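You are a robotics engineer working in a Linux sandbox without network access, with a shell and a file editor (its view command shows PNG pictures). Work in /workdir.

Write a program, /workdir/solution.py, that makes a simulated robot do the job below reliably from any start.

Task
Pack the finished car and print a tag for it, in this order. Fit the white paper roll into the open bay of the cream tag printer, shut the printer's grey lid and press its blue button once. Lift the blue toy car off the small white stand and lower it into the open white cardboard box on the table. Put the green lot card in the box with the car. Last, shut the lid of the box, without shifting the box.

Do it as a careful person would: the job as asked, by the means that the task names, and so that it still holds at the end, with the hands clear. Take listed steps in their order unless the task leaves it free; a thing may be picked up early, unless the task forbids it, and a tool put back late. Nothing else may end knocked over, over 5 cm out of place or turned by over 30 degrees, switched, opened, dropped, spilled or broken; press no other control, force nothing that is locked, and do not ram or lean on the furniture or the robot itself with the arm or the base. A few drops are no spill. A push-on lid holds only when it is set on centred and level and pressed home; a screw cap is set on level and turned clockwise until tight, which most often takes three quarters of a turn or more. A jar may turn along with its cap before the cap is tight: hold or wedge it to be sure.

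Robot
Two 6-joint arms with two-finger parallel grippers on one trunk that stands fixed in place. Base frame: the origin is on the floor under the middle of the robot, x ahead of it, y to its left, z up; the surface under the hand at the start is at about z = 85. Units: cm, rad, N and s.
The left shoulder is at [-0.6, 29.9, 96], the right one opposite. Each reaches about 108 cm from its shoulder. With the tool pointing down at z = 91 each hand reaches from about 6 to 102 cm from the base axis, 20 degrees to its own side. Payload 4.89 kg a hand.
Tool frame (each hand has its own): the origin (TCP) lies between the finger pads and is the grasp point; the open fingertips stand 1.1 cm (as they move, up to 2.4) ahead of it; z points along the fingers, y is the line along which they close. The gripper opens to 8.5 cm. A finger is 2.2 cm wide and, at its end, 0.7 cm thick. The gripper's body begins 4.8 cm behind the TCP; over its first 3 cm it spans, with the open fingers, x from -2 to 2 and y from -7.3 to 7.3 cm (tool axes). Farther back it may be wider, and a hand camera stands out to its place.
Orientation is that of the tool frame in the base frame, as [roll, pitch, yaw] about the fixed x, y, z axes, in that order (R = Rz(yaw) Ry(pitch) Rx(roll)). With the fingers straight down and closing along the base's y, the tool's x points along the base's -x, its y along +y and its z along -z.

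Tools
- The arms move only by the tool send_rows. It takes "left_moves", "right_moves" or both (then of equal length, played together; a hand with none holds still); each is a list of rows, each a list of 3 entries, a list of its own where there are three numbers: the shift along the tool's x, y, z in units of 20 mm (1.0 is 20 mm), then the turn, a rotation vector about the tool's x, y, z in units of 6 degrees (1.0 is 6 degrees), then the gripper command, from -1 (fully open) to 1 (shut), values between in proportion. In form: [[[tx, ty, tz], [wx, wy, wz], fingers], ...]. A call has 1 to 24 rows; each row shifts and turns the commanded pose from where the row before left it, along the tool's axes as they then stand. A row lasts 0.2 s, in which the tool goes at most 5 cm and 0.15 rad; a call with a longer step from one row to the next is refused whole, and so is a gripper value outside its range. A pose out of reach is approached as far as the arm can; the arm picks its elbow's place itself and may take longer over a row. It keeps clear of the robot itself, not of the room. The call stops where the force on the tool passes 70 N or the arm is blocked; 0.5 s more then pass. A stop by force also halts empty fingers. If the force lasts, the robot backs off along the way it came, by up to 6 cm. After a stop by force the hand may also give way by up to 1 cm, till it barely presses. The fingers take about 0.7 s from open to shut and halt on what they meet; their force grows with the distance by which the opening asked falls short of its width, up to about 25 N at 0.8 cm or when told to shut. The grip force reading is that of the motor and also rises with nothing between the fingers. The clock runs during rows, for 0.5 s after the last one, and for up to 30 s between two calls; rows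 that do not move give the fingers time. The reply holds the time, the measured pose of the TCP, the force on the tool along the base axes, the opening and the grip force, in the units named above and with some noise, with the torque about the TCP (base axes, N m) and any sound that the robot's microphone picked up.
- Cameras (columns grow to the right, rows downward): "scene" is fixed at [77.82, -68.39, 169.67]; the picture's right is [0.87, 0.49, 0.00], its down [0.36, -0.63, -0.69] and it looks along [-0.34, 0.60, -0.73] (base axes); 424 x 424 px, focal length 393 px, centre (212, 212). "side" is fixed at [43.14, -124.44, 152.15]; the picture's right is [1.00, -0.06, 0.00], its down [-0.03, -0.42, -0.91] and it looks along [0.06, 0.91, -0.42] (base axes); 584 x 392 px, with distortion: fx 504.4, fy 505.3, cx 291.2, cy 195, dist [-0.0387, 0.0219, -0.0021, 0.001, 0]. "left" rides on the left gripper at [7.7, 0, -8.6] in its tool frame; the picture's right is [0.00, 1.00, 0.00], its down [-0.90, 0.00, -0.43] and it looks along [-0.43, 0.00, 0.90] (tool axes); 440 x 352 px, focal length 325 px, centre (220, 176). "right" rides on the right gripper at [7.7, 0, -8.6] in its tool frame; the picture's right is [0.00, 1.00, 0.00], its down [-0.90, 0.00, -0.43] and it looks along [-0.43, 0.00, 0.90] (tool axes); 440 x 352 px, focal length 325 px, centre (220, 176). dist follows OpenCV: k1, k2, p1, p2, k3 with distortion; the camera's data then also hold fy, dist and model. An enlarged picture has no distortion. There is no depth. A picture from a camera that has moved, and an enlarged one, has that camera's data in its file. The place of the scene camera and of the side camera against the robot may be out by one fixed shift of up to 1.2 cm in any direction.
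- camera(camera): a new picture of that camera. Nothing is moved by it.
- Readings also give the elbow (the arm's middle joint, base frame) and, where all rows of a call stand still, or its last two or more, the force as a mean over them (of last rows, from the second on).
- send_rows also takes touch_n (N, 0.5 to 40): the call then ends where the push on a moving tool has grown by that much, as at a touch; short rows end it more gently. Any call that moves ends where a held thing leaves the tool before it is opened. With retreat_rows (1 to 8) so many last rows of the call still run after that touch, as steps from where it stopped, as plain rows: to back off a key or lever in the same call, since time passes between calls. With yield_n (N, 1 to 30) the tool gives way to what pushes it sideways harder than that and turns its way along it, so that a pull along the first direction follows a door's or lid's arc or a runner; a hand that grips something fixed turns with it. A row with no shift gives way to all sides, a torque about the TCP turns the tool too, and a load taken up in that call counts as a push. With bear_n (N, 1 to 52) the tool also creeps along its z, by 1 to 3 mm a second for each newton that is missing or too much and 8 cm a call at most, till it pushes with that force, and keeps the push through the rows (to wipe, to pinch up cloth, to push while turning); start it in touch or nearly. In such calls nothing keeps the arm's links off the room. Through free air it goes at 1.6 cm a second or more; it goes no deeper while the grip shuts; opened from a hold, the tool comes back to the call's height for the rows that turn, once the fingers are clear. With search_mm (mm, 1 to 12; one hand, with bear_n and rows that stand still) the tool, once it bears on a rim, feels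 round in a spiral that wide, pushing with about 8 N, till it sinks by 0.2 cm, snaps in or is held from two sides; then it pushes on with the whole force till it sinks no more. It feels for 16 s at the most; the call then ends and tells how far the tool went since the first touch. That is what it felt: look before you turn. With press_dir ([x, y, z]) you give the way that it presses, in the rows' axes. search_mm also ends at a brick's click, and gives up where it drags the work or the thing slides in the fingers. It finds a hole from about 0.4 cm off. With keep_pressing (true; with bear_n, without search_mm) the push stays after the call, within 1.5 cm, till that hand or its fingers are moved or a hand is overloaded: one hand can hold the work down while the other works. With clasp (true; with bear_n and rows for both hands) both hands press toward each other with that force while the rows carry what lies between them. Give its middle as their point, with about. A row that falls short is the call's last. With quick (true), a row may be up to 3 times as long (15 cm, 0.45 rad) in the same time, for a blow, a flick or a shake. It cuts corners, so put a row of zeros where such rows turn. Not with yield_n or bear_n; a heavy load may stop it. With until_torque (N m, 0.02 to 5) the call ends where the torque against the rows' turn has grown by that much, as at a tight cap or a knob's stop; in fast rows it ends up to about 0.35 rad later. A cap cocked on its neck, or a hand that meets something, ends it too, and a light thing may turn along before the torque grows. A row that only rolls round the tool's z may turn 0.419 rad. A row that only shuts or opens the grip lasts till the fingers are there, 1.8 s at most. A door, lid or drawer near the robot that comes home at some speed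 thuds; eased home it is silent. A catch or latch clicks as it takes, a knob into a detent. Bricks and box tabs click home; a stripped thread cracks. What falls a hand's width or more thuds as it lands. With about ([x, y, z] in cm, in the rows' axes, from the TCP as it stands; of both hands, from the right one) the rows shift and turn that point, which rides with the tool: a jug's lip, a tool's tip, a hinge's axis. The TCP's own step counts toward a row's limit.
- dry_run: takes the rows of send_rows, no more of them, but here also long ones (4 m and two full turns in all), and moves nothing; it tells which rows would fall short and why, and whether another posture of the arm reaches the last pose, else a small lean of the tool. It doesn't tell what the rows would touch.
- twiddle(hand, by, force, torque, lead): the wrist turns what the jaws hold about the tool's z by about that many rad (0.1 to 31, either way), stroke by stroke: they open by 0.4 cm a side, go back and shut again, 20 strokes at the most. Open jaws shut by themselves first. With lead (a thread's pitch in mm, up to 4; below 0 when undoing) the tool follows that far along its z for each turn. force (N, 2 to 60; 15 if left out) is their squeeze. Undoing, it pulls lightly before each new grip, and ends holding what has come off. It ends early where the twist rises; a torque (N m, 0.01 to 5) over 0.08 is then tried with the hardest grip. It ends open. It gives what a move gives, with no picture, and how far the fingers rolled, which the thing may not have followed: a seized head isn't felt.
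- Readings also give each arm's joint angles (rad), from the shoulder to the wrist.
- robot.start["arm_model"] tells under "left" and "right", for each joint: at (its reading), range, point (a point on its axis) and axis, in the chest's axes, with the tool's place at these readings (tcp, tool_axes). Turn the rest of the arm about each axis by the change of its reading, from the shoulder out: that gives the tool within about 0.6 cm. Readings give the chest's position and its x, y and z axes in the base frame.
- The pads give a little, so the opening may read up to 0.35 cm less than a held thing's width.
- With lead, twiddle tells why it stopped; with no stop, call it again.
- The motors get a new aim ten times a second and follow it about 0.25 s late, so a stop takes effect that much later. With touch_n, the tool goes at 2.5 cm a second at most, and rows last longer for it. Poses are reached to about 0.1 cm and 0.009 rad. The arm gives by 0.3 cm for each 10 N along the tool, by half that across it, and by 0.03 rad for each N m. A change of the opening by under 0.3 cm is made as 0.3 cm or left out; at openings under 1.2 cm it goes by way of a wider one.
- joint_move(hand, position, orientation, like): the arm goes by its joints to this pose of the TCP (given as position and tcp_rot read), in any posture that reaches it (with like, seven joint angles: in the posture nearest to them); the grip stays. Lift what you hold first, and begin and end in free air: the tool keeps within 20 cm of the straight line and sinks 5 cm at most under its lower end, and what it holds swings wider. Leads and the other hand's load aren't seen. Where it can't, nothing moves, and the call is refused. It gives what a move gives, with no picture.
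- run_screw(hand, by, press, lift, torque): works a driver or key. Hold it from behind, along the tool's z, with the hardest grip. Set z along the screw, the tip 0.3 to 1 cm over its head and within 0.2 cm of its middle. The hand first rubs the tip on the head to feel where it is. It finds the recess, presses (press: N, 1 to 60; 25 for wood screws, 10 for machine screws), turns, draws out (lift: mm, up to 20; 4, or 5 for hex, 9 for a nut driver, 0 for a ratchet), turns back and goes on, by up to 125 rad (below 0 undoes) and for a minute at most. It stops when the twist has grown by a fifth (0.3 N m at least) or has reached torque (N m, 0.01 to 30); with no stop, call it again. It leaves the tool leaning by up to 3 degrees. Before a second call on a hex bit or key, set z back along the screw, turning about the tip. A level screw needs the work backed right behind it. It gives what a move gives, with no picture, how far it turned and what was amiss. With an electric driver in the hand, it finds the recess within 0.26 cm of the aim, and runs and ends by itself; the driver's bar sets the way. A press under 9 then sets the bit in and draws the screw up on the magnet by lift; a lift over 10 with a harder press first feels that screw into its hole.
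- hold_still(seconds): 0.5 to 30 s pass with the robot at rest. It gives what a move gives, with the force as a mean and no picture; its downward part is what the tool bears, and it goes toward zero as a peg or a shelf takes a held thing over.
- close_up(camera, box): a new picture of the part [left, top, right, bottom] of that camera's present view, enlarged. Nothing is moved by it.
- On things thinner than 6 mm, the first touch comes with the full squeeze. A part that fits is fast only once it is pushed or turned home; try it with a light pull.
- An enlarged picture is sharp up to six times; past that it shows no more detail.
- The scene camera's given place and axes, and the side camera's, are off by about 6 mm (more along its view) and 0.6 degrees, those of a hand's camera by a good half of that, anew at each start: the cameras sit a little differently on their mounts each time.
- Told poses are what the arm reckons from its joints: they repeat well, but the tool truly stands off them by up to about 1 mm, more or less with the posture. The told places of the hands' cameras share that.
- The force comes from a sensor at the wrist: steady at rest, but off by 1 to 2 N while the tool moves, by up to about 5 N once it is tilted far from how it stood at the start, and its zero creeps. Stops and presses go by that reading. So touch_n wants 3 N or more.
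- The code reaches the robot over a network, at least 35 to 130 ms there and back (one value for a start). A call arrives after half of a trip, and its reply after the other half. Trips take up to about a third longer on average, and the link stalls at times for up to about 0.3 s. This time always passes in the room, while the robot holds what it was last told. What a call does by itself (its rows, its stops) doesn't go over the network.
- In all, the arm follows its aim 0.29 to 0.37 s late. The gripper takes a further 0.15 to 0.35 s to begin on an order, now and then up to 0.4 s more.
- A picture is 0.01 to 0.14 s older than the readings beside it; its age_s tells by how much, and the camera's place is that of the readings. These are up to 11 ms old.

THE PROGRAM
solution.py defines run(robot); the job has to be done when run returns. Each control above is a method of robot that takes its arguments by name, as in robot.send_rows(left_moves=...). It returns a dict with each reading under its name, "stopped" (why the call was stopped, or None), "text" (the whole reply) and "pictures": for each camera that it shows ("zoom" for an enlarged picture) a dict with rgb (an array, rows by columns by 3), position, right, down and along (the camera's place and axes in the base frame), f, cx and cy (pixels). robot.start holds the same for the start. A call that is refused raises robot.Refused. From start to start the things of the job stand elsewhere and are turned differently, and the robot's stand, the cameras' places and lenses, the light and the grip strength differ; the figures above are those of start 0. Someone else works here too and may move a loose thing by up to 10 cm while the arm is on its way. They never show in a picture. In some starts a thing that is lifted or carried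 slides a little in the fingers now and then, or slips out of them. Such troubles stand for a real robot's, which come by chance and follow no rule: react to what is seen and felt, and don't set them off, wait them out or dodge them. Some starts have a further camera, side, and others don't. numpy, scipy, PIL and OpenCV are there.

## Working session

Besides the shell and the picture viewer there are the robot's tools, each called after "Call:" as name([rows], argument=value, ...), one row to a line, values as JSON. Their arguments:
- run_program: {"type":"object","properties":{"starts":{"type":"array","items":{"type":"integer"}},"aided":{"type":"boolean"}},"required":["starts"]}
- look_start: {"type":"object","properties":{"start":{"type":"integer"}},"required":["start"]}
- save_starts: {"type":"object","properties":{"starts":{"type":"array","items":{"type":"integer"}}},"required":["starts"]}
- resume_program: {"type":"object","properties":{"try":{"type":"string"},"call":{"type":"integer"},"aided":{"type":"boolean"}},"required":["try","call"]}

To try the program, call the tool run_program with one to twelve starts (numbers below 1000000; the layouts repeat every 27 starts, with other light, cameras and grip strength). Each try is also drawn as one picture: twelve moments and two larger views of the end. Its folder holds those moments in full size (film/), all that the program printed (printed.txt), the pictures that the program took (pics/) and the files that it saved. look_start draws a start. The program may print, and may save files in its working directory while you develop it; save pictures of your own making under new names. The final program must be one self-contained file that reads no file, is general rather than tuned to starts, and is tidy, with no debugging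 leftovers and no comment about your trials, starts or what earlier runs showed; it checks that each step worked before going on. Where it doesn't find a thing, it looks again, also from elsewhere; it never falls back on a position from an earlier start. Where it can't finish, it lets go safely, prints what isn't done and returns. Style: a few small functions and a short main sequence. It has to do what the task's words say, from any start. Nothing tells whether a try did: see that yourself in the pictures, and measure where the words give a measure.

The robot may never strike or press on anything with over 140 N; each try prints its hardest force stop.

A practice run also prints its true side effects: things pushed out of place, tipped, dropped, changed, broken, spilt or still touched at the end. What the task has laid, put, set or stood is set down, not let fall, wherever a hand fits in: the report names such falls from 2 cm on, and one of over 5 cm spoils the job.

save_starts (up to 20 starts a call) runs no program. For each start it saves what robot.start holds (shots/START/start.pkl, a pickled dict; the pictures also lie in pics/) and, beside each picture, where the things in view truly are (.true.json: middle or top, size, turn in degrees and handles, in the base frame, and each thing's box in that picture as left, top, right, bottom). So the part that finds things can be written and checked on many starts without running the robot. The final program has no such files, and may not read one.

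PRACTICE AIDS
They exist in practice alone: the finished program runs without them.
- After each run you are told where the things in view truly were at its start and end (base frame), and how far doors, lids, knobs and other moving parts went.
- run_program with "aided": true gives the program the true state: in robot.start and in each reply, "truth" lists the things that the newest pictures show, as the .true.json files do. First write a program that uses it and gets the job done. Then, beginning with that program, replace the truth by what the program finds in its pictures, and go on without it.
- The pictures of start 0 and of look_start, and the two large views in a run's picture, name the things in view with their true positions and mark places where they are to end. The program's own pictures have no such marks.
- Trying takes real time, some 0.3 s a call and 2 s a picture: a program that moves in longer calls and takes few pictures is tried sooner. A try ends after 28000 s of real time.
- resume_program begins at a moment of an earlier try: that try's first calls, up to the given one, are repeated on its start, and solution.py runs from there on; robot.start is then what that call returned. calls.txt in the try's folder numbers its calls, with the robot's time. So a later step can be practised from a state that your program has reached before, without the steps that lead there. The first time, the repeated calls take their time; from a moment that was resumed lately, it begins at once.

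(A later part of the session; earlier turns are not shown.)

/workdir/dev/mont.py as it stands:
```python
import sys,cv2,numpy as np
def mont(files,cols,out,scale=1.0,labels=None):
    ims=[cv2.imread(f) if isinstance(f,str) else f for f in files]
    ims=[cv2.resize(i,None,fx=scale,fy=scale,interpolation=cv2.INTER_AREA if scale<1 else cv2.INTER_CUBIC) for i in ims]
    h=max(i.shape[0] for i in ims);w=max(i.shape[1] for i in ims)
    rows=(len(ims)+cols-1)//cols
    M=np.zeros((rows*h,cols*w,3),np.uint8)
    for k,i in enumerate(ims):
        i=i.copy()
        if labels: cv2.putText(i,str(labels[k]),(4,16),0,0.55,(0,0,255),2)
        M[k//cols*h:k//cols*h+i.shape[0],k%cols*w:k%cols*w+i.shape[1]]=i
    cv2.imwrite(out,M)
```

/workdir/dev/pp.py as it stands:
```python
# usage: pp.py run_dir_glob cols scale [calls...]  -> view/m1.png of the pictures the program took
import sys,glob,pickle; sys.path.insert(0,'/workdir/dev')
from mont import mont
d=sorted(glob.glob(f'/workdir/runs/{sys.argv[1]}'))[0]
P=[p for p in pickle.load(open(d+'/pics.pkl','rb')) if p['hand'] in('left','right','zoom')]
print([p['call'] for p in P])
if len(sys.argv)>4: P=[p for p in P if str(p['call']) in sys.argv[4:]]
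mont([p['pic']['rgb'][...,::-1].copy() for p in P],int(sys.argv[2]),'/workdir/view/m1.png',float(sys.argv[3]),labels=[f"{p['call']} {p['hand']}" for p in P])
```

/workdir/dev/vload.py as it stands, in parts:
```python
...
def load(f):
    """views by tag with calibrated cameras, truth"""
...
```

Call:
run_program(starts=[1,2,3,4,5,6], aided=true)

```text
start 1: the program ran to its end; ended at 256 s after 105 calls; force stops 0; side effects: card is still touched; picture: runs/014_start1/film.png
truly, at the start (base frame, cm): tag roll middle [36.9, -9.1, 88.0], turned 146.0 degrees; printer lid middle [89.1, -25.5, 98.4], turned to 80.0 degrees (shut 0.0, open 105.0); print button middle [77.5, -28.9, 93.5], slid to -0.0 (shut 0.0, open 0.3); toy car middle [58.7, 34.2, 91.5], turned -35.0 degrees; toy box middle [37.0, 11.1, 89.3], turned -1.0 degrees; lot card middle [38.9, -37.0, 91.7], turned -90.0 degrees; box lid middle [37.1, 17.7, 99.8], turned to 100.0 degrees (shut 0.0, open 150.0); direction switch middle [61.5, -11.5, 103.9], slid to -0.5 (shut -0.5, open 0.5); bonnet screw middle [56.8, 31.5, 92.3], turned -35.0 degrees; front left wheel middle [58.9, 28.1, 89.7], turned to 0.0 degrees (shut 0.0, open 360.0); front right wheel middle [52.9, 32.3, 89.7], turned to 0.0 degrees (shut 0.0, open 360.0); car roof middle [56.0, 16.4, 85.3], turned -80.0 degrees; car roof middle [59.7, 35.6, 94.1], turned -35.0 degrees; start button middle [61.9, 6.5, 88.7], slid to -0.0 (shut 0.0, open 0.3); roof screw middle [60.1, 36.2, 94.2], turned -35.0 degrees; cordless screwdriver middle [63.5, -11.5, 97.5], turned -90.0 degrees
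truly, at the end (base frame, cm): tag roll middle [84.3, -25.5, 89.2], turned -179.0 degrees; printer lid middle [85.1, -25.5, 93.9], turned to -0.0 degrees (shut 0.0, open 105.0); print button middle [77.5, -28.9, 93.5], slid to -0.0 (shut 0.0, open 0.3); toy car middle [36.7, 11.2, 88.9], turned -91.0 degrees; toy box middle [37.0, 11.1, 89.3], turned -1.0 degrees; lot card middle [37.1, 14.0, 92.3], turned -2.0 degrees; box lid middle [37.1, 19.1, 99.4], turned to 113.5 degrees (shut 0.0, open 150.0); car roof middle [38.4, 11.1, 91.5], turned -91.0 degrees; roof screw middle [39.1, 11.1, 91.6], turned -91.0 degrees; bonnet screw middle [33.4, 11.2, 89.7], turned -91.0 degrees; rear left wheel middle [41.7, 7.4, 87.1], turned to 4.1 degrees (shut 0.0, open 360.0); front left wheel middle [31.7, 7.6, 87.1], turned to 5.1 degrees (shut 0.0, open 360.0); car roof middle [56.0, 16.4, 85.3], turned -80.0 degrees; start button middle [61.9, 6.5, 88.7], slid to -0.0 (shut 0.0, open 0.3); spare screw middle [53.0, -8.8, 85.9], turned -55.0 degrees; stop button middle [61.9, 0.5, 88.7], slid to -0.0 (shut 0.0, open 0.3)
truly, parts that move: printer lid turns from 0 (shut) to 105 (open) degrees: 80 at the start, -0 to 80 on the way, -0 at the end; print button slides from 0 (shut) to 3 (open) mm: -0 at the start, -0 to 2.4 on the way, -0 at the end; box lid turns from 0 (shut) to 150 (open) degrees: 100 at the start, 100 to 113.5 on the way, 113.5 at the end; direction switch slides from -5 (shut) to 5 (open) mm: -5 at the start, -5 to -5 on the way, -5 at the end; front left wheel turns from 0 (shut) to 360 (open) degrees: 0 at the start, -0.3 to 5.1 on the way, 5.1 at the end; front right wheel turns from 0 (shut) to 360 (open) degrees: 0 at the start, -0.1 to 0.1 on the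 way, 0.1 at the end; start button slides from 0 (shut) to 3 (open) mm: -0 at the start, -0 to -0 on the way, -0 at the end; rear left wheel turns from 0 (shut) to 360 (open) degrees: 0 at the start, -0.5 to 4.1 on the way, 4.1 at the end
EXC 105 <run_path>.Mishap: the right hand didn't get through: stopped in row 21 (right hand): the force on the tool changed by as much as was asked; the commanded pose

start 2: the program ran to its end; ended at 70 s after 31 calls; force stops 0; side effects: tag roll is still touched; picture: runs/014_start2/film.png
truly, at the start (base frame, cm): tag roll middle [45.8, -23.6, 88.0], turned -66.0 degrees; printer lid middle [94.1, -30.5, 98.4], turned to 80.0 degrees (shut 0.0, open 105.0); print button middle [82.5, -33.9, 93.5], slid to -0.0 (shut 0.0, open 0.3); toy car middle [63.7, 29.2, 91.5], turned -35.0 degrees; toy box middle [41.8, -1.9, 89.3], turned 177.0 degrees; lot card middle [44.0, -42.0, 91.7], turned -90.0 degrees; box lid middle [41.5, -8.5, 99.8], turned to 100.0 degrees (shut 0.0, open 150.0); tape measure middle [44.0, -42.0, 88.3], turned -90.0 degrees; cordless screwdriver middle [68.5, -16.5, 97.5], turned -90.0 degrees; spare wheel middle [60.7, -30.3, 86.0], turned -47.0 degrees; spare wheel middle [60.8, -26.5, 86.0], turned -82.0 degrees; parts tray middle [62.5, -29.5, 86.8], turned -88.0 degrees; spare wheel middle [64.1, -32.2, 86.0], turned -71.0 degrees; front right wheel middle [57.9, 27.3, 89.7], turned to 0.0 degrees (shut 0.0, open 360.0); spare wheel middle [64.3, -28.1, 86.0], turned -58.0 degrees; car roof middle [61.0, 11.5, 85.3], turned -80.0 degrees
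truly, at the end (base frame, cm): tag roll middle [85.1, -30.3, 108.0], turned -2.0 degrees; printer roll bay top [89.4, -30.5, 86.4], turned -90.0 degrees; printer lid middle [94.1, -30.5, 98.4], turned to 80.0 degrees (shut 0.0, open 105.0); print button middle [82.5, -33.9, 93.5], slid to -0.0 (shut 0.0, open 0.3); toy car middle [63.7, 29.2, 91.5], turned -35.0 degrees; toy box middle [41.8, -1.9, 89.3], turned 177.0 degrees; lot card middle [44.0, -42.0, 91.7], turned -90.0 degrees; box lid middle [41.5, -8.5, 99.8], turned to 100.0 degrees (shut 0.0, open 150.0); tag printer middle [84.9, -30.5, 89.2], turned -90.0 degrees; cordless screwdriver middle [68.5, -16.5, 97.5], turned -90.0 degrees; lamp switch middle [106.9, -25.0, 96.0], turned to -12.0 degrees (shut -12.0, open 12.0); charging dock plug middle [102.8, -22.2, 90.8], turned -90.0 degrees; rubber stamp middle [87.0, -45.0, 88.9], turned 0.0 degrees; charging dock cord middle [88.3, -19.2, 85.5]; tag printer plug middle [102.8, -45.0, 90.8], turned -90.0 degrees; tag printer cord middle [98.9, -40.0, 85.7]
truly, parts that move: printer lid turns from 0 (shut) to 105 (open) degrees: 80 at the start, 80 to 80 on the way, 80 at the end; print button slides from 0 (shut) to 3 (open) mm: -0 at the start, -0 to -0 on the way, -0 at the end; box lid turns from 0 (shut) to 150 (open) degrees: 100 at the start, 100 to 100 on the way, 100 at the end; front right wheel turns from 0 (shut) to 360 (open) degrees: 0 at the start, 0 to 0 on the way, 0 at the end; rear left wheel turns from 0 (shut) to 360 (open) degrees: 0 at the start, 0 to 0 on the way, 0 at the end; front left wheel turns from 0 (shut) to 360 (open) degrees: 0 at the start, 0 to 0 on the way, 0 at the end; direction switch slides from -5 (shut) to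 5 (open) mm: -5 at the start, -5 to -5 on the way, -5 at the end; bench scale tare button slides from 0 (shut) to 2 (open) mm: -0 at the start, -0 to -0 on the way, -0 at the end
EXC 31 <run_path>.Mishap: the right hand didn't get through: out of reach

start 3: the program ran to its end; ended at 294 s after 123 calls; force stops 0; side effects: none; picture: runs/014_start3/film.png
truly, at the start (base frame, cm): tag roll middle [47.9, -18.2, 88.0], turned 16.0 degrees; printer lid middle [89.1, -20.5, 98.4], turned to 80.0 degrees (shut 0.0, open 105.0); print button middle [77.5, -23.9, 93.5], slid to -0.0 (shut 0.0, open 0.3); toy car middle [58.7, 39.2, 91.5], turned -35.0 degrees; toy box middle [38.6, 8.6, 89.3], turned -14.0 degrees; lot card middle [38.9, -32.0, 91.7], turned -90.0 degrees; box lid middle [40.2, 15.0, 99.8], turned to 100.0 degrees (shut 0.0, open 150.0); direction switch middle [61.5, -6.5, 103.9], slid to -0.5 (shut -0.5, open 0.5); cordless screwdriver middle [63.5, -6.5, 97.5], turned -90.0 degrees; start button middle [61.9, 11.5, 88.7], slid to -0.0 (shut 0.0, open 0.3); bonnet screw middle [56.8, 36.5, 92.3], turned -35.0 degrees; stop button middle [61.9, 5.5, 88.7], slid to -0.0 (shut 0.0, open 0.3); car roof middle [56.0, 21.4, 85.3], turned -80.0 degrees; tape measure middle [39.0, -32.0, 88.3], turned -90.0 degrees; front left wheel middle [58.9, 33.1, 89.7], turned to 0.0 degrees (shut 0.0, open 360.0); front right wheel middle [52.9, 37.3, 89.7], turned to 0.0 degrees (shut 0.0, open 360.0)
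truly, at the end (base frame, cm): tag roll middle [84.4, -20.5, 89.3], turned 0.0 degrees; printer lid middle [85.1, -20.5, 93.9], turned to -0.0 degrees (shut 0.0, open 105.0); print button middle [77.5, -23.9, 93.5], slid to -0.0 (shut 0.0, open 0.3); toy car middle [38.6, 8.1, 88.9], turned -105.0 degrees; toy box middle [38.5, 8.3, 89.3], turned -15.0 degrees; lot card middle [39.9, 12.1, 89.0], turned -15.0 degrees; box lid middle [38.4, 7.8, 93.6], turned to -0.0 degrees (shut 0.0, open 150.0); car roof middle [40.2, 7.6, 91.5], turned -105.0 degrees; front left wheel middle [32.9, 5.8, 87.1], turned to -2.3 degrees (shut 0.0, open 360.0); rear left wheel middle [42.5, 3.2, 87.1], turned to -4.2 degrees (shut 0.0, open 360.0); direction switch middle [61.5, -6.5, 103.9], slid to -0.5 (shut -0.5, open 0.5); bench scale tare button middle [54.9, -49.0, 86.9], slid to -0.0 (shut 0.0, open 0.2); tape measure middle [39.0, -32.0, 88.3], turned -90.0 degrees; spare screw middle [53.0, -3.8, 85.9], turned -55.0 degrees; spare screw middle [53.9, -2.5, 85.8], turned -70.0 degrees; cordless screwdriver middle [63.5, -6.5, 97.5], turned -90.0 degrees
truly, parts that move: printer lid turns from 0 (shut) to 105 (open) degrees: 80 at the start, -0 to 80 on the way, -0 at the end; print button slides from 0 (shut) to 3 (open) mm: -0 at the start, -0 to 2.3 on the way, -0 at the end; box lid turns from 0 (shut) to 150 (open) degrees: 100 at the start, -0 to 101.3 on the way, -0 at the end; direction switch slides from -5 (shut) to 5 (open) mm: -5 at the start, -5 to -5 on the way, -5 at the end; start button slides from 0 (shut) to 3 (open) mm: -0 at the start, -0 to -0 on the way, -0 at the end; stop button slides from 0 (shut) to 3 (open) mm: -0 at the start, -0 to -0 on the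 way, -0 at the end; front left wheel turns from 0 (shut) to 360 (open) degrees: 0 at the start, -2.3 to 0.3 on the way, -2.3 at the end; front right wheel turns from 0 (shut) to 360 (open) degrees: 0 at the start, 0 to 0.5 on the way, 0.5 at the end

start 4: the program ran to its end; ended at 165 s after 74 calls; force stops 0; side effects: car is still touched; car/roof is still touched; picture: runs/014_start4/film.png
truly, at the start (base frame, cm): tag roll middle [46.9, -21.1, 88.0], turned 140.0 degrees; printer lid middle [89.1, -25.5, 98.4], turned to 80.0 degrees (shut 0.0, open 105.0); print button middle [77.5, -28.9, 93.5], slid to -0.0 (shut 0.0, open 0.3); toy car middle [58.7, 34.2, 91.5], turned -35.0 degrees; toy box middle [48.0, 3.7, 89.3], turned 171.0 degrees; lot card middle [39.0, -37.0, 91.7], turned -90.0 degrees; box lid middle [46.9, -2.8, 99.8], turned to 100.0 degrees (shut 0.0, open 150.0); cordless screwdriver middle [63.5, -11.5, 97.5], turned -90.0 degrees; tape measure middle [39.0, -37.0, 88.3], turned -90.0 degrees; spare wheel middle [59.1, -27.2, 86.0], turned -71.0 degrees; spare wheel middle [55.7, -25.3, 86.0], turned -47.0 degrees; parts tray middle [57.5, -24.5, 86.8], turned -88.0 degrees; spare wheel middle [59.3, -23.1, 86.0], turned -58.0 degrees; spare wheel middle [55.8, -21.5, 86.0], turned -82.0 degrees; bench scale tare button middle [54.9, -54.0, 86.9], slid to -0.0 (shut 0.0, open 0.2); bench scale middle [63.5, -48.5, 85.9], turned -90.0 degrees
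truly, at the end (base frame, cm): tag roll middle [84.6, -25.5, 89.3], turned 180.0 degrees; printer lid middle [85.1, -25.5, 93.9], turned to -0.0 degrees (shut 0.0, open 105.0); print button middle [77.5, -28.9, 93.5], slid to -0.0 (shut 0.0, open 0.3); toy car middle [47.5, 3.5, 96.3], turned -104.0 degrees; toy box middle [48.0, 3.7, 89.3], turned 171.0 degrees; lot card middle [39.0, -37.0, 91.7], turned -90.0 degrees; box lid middle [46.9, -2.9, 99.8], turned to 100.1 degrees (shut 0.0, open 150.0); car roof middle [49.3, 3.5, 98.9], turned -104.0 degrees; roof screw middle [50.0, 3.4, 98.9], turned -104.0 degrees; bonnet screw middle [44.4, 4.5, 97.1], turned -104.0 degrees; rear left wheel middle [51.5, -1.6, 95.1], turned to -2.3 degrees (shut 0.0, open 360.0); rear right wheel middle [53.3, 5.5, 93.8], turned to -0.1 degrees (shut 0.0, open 360.0); front left wheel middle [41.8, 0.9, 95.1], turned to -0.1 degrees (shut 0.0, open 360.0); front right wheel middle [43.6, 7.9, 93.9], turned to -0.1 degrees (shut 0.0, open 360.0); start button middle [61.9, 6.5, 88.7], slid to -0.0 (shut 0.0, open 0.3); stop button middle [61.9, 0.5, 88.7], slid to -0.0 (shut 0.0, open 0.3)
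truly, parts that move: printer lid turns from 0 (shut) to 105 (open) degrees: 80 at the start, -0 to 80 on the way, -0 at the end; print button slides from 0 (shut) to 3 (open) mm: -0 at the start, -0 to 2.5 on the way, -0 at the end; box lid turns from 0 (shut) to 150 (open) degrees: 100 at the start, 100 to 100.1 on the way, 100.1 at the end; bench scale tare button slides from 0 (shut) to 2 (open) mm: -0 at the start, -0 to -0 on the way, -0 at the end; front left wheel turns from 0 (shut) to 360 (open) degrees: 0 at the start, -0.1 to 0 on the way, -0.1 at the end; rear left wheel turns from 0 (shut) to 360 (open) degrees: 0 at the start, -2.5 to 0 on the way, -2.3 at the end; front right wheel turns from 0 (shut) to 360 (open) degrees: 0 at the start, -0.1 to 0 on the way, -0.1 at the end; rear right wheel turns from 0 (shut) to 360 (open) degrees: 0 at the start, -0.1 to 0 on the way, -0.1 at the end
EXC 74 <run_path>.Mishap: the left hand didn't get through: stopped in row 14 (left hand): the force on the tool changed by as much as was asked; the commanded pose no

start 5: the program ran to its end; ended at 71 s after 31 calls; force stops 0; side effects: tag roll is still touched; picture: runs/014_start5/film.png
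truly, at the start (base frame, cm): tag roll middle [49.1, -25.5, 88.0], turned -140.0 degrees; printer roll bay top [89.4, -25.5, 86.4], turned -90.0 degrees; printer lid middle [94.1, -25.5, 98.4], turned to 80.0 degrees (shut 0.0, open 105.0); print button middle [82.5, -28.9, 93.5], slid to -0.0 (shut 0.0, open 0.3); toy car middle [63.7, 34.2, 91.5], turned -35.0 degrees; toy box middle [46.9, -5.5, 89.3], turned -87.0 degrees; lot card middle [43.9, -37.0, 91.7], turned -90.0 degrees; box lid middle [53.5, -5.2, 99.8], turned to 100.0 degrees (shut 0.0, open 150.0); direction switch middle [66.5, -11.5, 103.9], slid to -0.5 (shut -0.5, open 0.5); tape measure middle [44.0, -37.0, 88.3], turned -90.0 degrees; cordless screwdriver middle [68.5, -11.5, 97.5], turned -90.0 degrees; spare wheel middle [60.7, -25.3, 86.0], turned -47.0 degrees; parts tray middle [62.5, -24.5, 86.8], turned -88.0 degrees; spare wheel middle [64.1, -27.2, 86.0], turned -71.0 degrees; spare wheel middle [60.8, -21.5, 86.0], turned -82.0 degrees; spare wheel middle [64.3, -23.1, 86.0], turned -58.0 degrees
truly, at the end (base frame, cm): tag roll middle [84.1, -25.6, 112.0], turned -148.0 degrees; printer roll bay top [89.4, -25.5, 86.4], turned -90.0 degrees; printer lid middle [94.1, -25.5, 98.4], turned to 80.0 degrees (shut 0.0, open 105.0); print button middle [82.5, -28.9, 93.5], slid to -0.0 (shut 0.0, open 0.3); toy car middle [63.7, 34.2, 91.5], turned -35.0 degrees; toy box middle [46.9, -5.5, 89.3], turned -87.0 degrees; lot card middle [43.9, -37.0, 91.7], turned -90.0 degrees; box lid middle [53.5, -5.2, 99.8], turned to 100.0 degrees (shut 0.0, open 150.0); tag printer middle [84.8, -25.5, 89.2], turned -90.0 degrees; cordless screwdriver middle [68.5, -11.5, 97.5], turned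 -90.0 degrees; lamp switch middle [106.9, -20.0, 96.0], turned to -12.0 degrees (shut -12.0, open 12.0); rubber stamp middle [87.0, -40.0, 88.9], turned 0.0 degrees; charging dock plug middle [102.8, -17.2, 90.8], turned -90.0 degrees; charging dock cord middle [88.3, -14.2, 85.5]; tag printer plug middle [102.8, -40.0, 90.8], turned -90.0 degrees; tag printer cord middle [98.9, -35.0, 85.7]
truly, parts that move: printer lid turns from 0 (shut) to 105 (open) degrees: 80 at the start, 80 to 80 on the way, 80 at the end; print button slides from 0 (shut) to 3 (open) mm: -0 at the start, -0 to -0 on the way, -0 at the end; box lid turns from 0 (shut) to 150 (open) degrees: 100 at the start, 100 to 100 on the way, 100 at the end; direction switch slides from -5 (shut) to 5 (open) mm: -5 at the start, -5 to -5 on the way, -5 at the end; front left wheel turns from 0 (shut) to 360 (open) degrees: 0 at the start, 0 to 0 on the way, 0 at the end; rear left wheel turns from 0 (shut) to 360 (open) degrees: 0 at the start, 0 to 0 on the way, 0 at the end; bench scale tare button slides from 0 (shut) to 2 (open) mm: -0 at the start, -0 to -0 on the way, -0 at the end; lamp switch turns from -12 (shut) to 12 (open) degrees: -12 at the start, -12 to -12 on the way, -12 at the end
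EXC 31 <run_path>.Mishap: the right hand didn't get through: out of reach

start 6: the program ran to its end; ended at 69 s after 31 calls; force stops 0; side effects: tag roll is still touched; picture: runs/014_start6/film.png
truly, at the start (base frame, cm): tag roll middle [50.1, -13.1, 88.0], turned 118.0 degrees; printer lid middle [94.1, -20.5, 98.4], turned to 80.0 degrees (shut 0.0, open 105.0); print button middle [82.5, -23.9, 93.5], slid to -0.0 (shut 0.0, open 0.3); toy car middle [63.7, 39.2, 91.5], turned -35.0 degrees; toy box middle [43.6, 7.7, 89.3], turned 110.0 degrees; lot card middle [44.0, -32.0, 91.7], turned -90.0 degrees; box lid middle [37.4, 5.4, 99.8], turned to 100.0 degrees (shut 0.0, open 150.0); direction switch middle [66.6, -6.5, 103.9], slid to -0.5 (shut -0.5, open 0.5); tape measure middle [44.0, -32.0, 88.3], turned -90.0 degrees
truly, at the end (base frame, cm): tag roll middle [83.3, -21.0, 108.1], turned 178.0 degrees; printer lid middle [94.1, -20.5, 98.4], turned to 80.0 degrees (shut 0.0, open 105.0); print button middle [82.5, -23.9, 93.5], slid to -0.0 (shut 0.0, open 0.3); toy car middle [63.7, 39.2, 91.5], turned -35.0 degrees; toy box middle [43.6, 7.7, 89.3], turned 110.0 degrees; lot card middle [44.0, -32.0, 91.7], turned -90.0 degrees; box lid middle [37.4, 5.4, 99.8], turned to 100.0 degrees (shut 0.0, open 150.0); tag printer middle [84.9, -20.5, 89.2], turned -90.0 degrees; cordless screwdriver middle [68.5, -6.5, 97.5], turned -90.0 degrees; rubber stamp middle [87.0, -35.0, 88.9], turned 0.0 degrees; lamp switch middle [106.9, -15.0, 96.0], turned to -12.0 degrees (shut -12.0, open 12.0); charging dock cord middle [88.3, -9.2, 85.5]; charging dock plug middle [102.8, -12.2, 90.8], turned -90.0 degrees;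 tag printer plug middle [102.8, -35.0, 90.8], turned -90.0 degrees; tag printer cord middle [98.9, -30.0, 85.7]; spare wheel middle [64.1, -22.2, 86.0], turned -71.0 degrees
truly, parts that move: printer lid turns from 0 (shut) to 105 (open) degrees: 80 at the start, 80 to 80 on the way, 80 at the end; print button slides from 0 (shut) to 3 (open) mm: -0 at the start, -0 to -0 on the way, -0 at the end; box lid turns from 0 (shut) to 150 (open) degrees: 100 at the start, 100 to 100 on the way, 100 at the end; direction switch slides from -5 (shut) to 5 (open) mm: -5 at the start, -5 to -5 on the way, -5 at the end; front left wheel turns from 0 (shut) to 360 (open) degrees: 0 at the start, 0 to 0 on the way, 0 at the end; rear left wheel turns from 0 (shut) to 360 (open) degrees: 0 at the start, 0 to 0 on the way, 0 at the end; start button slides from 0 (shut) to 3 (open) mm: -0 at the start, -0 to -0 on the way, -0 at the end; bench scale tare button slides from 0 (shut) to 2 (open) mm: -0 at the start, -0 to -0 on the way, -0 at the end
EXC 31 <run_path>.Mishap: the right hand didn't get through: out of reach
```

```bash
cd /workdir; for s in 1 4; do echo "#### $s"; sed -n '/pack_car$/,$p' runs/014_start$s/log.txt | grep -v "^ *\(File\|~\|\^\|_run\|step\|raise\)" | cut -c1-200; done; echo; for s in 2 5 6; do echo "### $s"; grep -v "^ *\(File\|~\|\^\|_run\|step\|raise\)" runs/014_start$s/log.txt | sed -n '7,20p' | cut -c1-160; done; python3 dev/pp.py '014_start4' 4 1 60 62 68 70 71 73 69 72
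```

```text
#### 1
== pack_car
  [58] box q 0.58 at [37.28 16.55 93.7 ] -1 err [ 0.19 -0.15 -0.  ] 0.1
lid 100.0
room 2.5 0
  [60] car q 0.65 at [59.95 35.68 94.56] 54 err [ 0.06 -0.17  0.36] -0.8
  [62] car q 0.56 at [59.88 35.8  94.18] 55 err [ 0.12 -0.05 -0.02] -0.1
  [70] box q 0.68 at [36.86 17.11 93.7 ] -1 err [-0.24  0.41 -0.  ] -0.2
lid 100.0
  [73] box q 0.52 at [36.85 17.11 93.7 ] -1 err [-0.26  0.41 -0.  ] -0.0
lid 101.0
  [74] t=169.4 TRUTH toy car [36.6, 11.0, 91.3] yaw -91.0 tilt 6 now None
  [75] t=171.1 TRUTH toy car [36.6, 11.0, 90.5] yaw -91.0 tilt 3 now None
  [76] t=173.0 TRUTH toy car [36.6, 11.0, 89.1] yaw -91.0 tilt 3 now None
  [76] t=173.0 send_rows stopped=stopped in row 7 (left hand): TOUCH [] w=5.64,8.48
floor [ 1.24 -6.29 -1.39]
  [77] t=174.4 TRUTH box lid [37.1, 19.1, 99.4] yaw None tilt None now 113.4
  [83] box q 0.39 at [37.33 16.55 93.7 ] -1 err [ 0.23 -0.14 -0.  ] 0.1
lid 113.0
== pack_card
  [88] card q 0.86 at [ 39.07 -36.94  91.9 ] 90 err [-0.06  0.17  0.2 ] -0.4
  [94] t=221.7 TRUTH lot card [38.6, -36.8, 92.2] yaw -92.0 tilt 21 now None
card in hand 0.38574713468551636 [-1.22  0.2  -0.85] -2.9601815393612467
  [102] box q 0.49 at [37.05 16.81 93.7 ] -1 err [-0.05  0.11 -0.  ] -0.3
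lid 114.0
  [104] box q 0.54 at [37.05 16.73 93.7 ] -2 err [-0.04  0.03 -0.  ] -0.6
lid 114.0
  [105] t=255.7 TRUTH lot card [37.1, 14.0, 92.3] yaw -2.0 tilt 113 now None
  [105] t=255.7 send_rows stopped=stopped in row 21 (right hand): TOUCH [] w=8.53,0.05
Traceback (most recent call last):
<run_path>.Mishap: the right hand didn't get through: stopped in row 21 (right hand): the force on the tool changed by as much as was asked; the commanded pose now lies on the row's line, as far along

#### 4
== pack_car
  [58] box q 0.42 at [47.22 -2.05 93.7 ] 171 err [-0.13  0.2  -0.  ] 0.1
lid 98.0
room 2.5 0
  [60] car q 0.67 at [59.89 35.73 94.46] 55 err [ 0.07 -0.1   0.26] 0.1
  [62] car q 0.56 at [59.95 35.93 93.64] 55 err [ 0.26 -0.03 -0.56] 0.3
  [70] box q 0.41 at [46.6  -2.35 93.7 ] 169 err [ 0.44  0.59 -0.  ] -2.5
lid 98.0
  [73] box q 0.38 at [46.35 -2.49 93.7 ] 167 err [ 0.66  0.77 -0.  ] -4.3
lid 98.0
  [74] t=164.9 send_rows stopped=stopped in row 14 (left hand): TOUCH [] w=5.62,8.51
last):
    left.move(over_box(bench, left, -6.7, 7, 10, facing, x), over_box(bench, left, -6.7, 2, 10, facing, x), over_box(bench, left, -6.3, 0, 3, facing, x), pace=0.5, touch_n=5)
<run_path>.Mishap: the left hand didn't get through: stopped in row 14 (left hand): the force on the tool changed by as much as was asked; the commanded pose now lies on the row's line, as far along a


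### 2
== load_roll
room 2.5 0
  [13] roll q 0.83 at [ 45.81 -23.6   90.99] 0 err [ 0.01  0.   -0.01] 0.0
  [15] roll q 0.72 at [ 45.76 -23.64  91.05] 0 err [-0.04 -0.04  0.05] 0.0
room 4 3
in hand 0.7240162629347581 [[-0.    0.01 -1.  ]
 [-0.12  0.07 -0.13]]
Traceback (most recent call last):
<run_path>.Mishap: the right hand didn't get through: out of reach

### 5
== load_roll
room 2.5 0
  [13] roll q 0.80 at [ 48.96 -25.72  90.98] 0 err [-0.14 -0.22 -0.02] 0.0
  [15] roll q 0.82 at [ 49.14 -25.58  90.86] 0 err [ 0.04 -0.08 -0.14] 0.0
room 4 1
in hand 0.7562574239877554 [[-0.01  0.01 -1.  ]
 [-0.04 -0.03 -0.19]]
Traceback (most recent call last):
<run_path>.Mishap: the right hand didn't get through: out of reach

### 6
== load_roll
room 2.5 0
  [13] roll q 0.81 at [ 50.21 -12.96  91.05] 0 err [0.11 0.14 0.05] 0.0
  [15] roll q 0.78 at [ 50.24 -13.06  91.04] 0 err [0.14 0.04 0.04] 0.0
room 4 0
in hand 0.6437694231669108 [[ 0.03 -0.01 -1.  ]
 [ 0.03 -0.09 -0.07]]
Traceback (most recent call last):
<run_path>.Mishap: the right hand didn't get through: out of reach

[0, 0, 1, 2, 4, 6, 8, 10, 13, 15, 20, 22, 32, 39, 48, 55, 58, 60, 62, 66, 70, 71, 73]
```

View /workdir/view/m1.png

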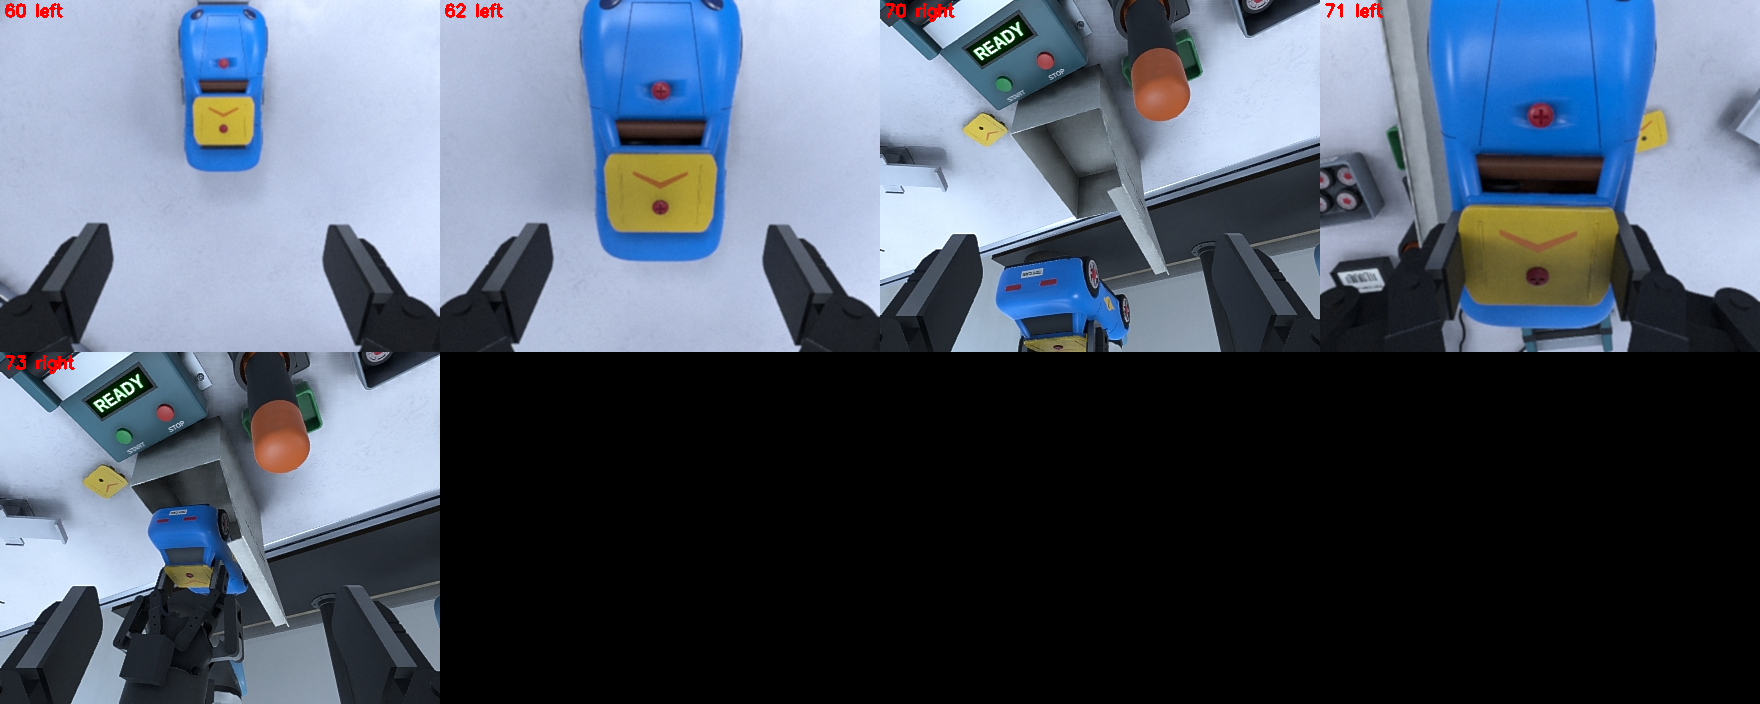

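```bash
cd /workdir && cat > dev/t2.py <<'E'
from vload import *
ims=[];L=[]
for d in ('013_start0','014_start1','014_start3'):
    P=[p for p in pickle.load(open(f'runs/{d}/pics.pkl','rb')) if p['hand'] in('left','right') and p['call']>88]
    for p in P[:4]+P[-2:-1]: ims.append(p['pic']['rgb'][...,::-1].copy()); L.append(f"{d[4:]} {p['call']} {p['hand']}")
mont(ims,5,'view/m1.png',0.85,labels=L)
E
python3 dev/t2.py
```

```text
(no output)
```

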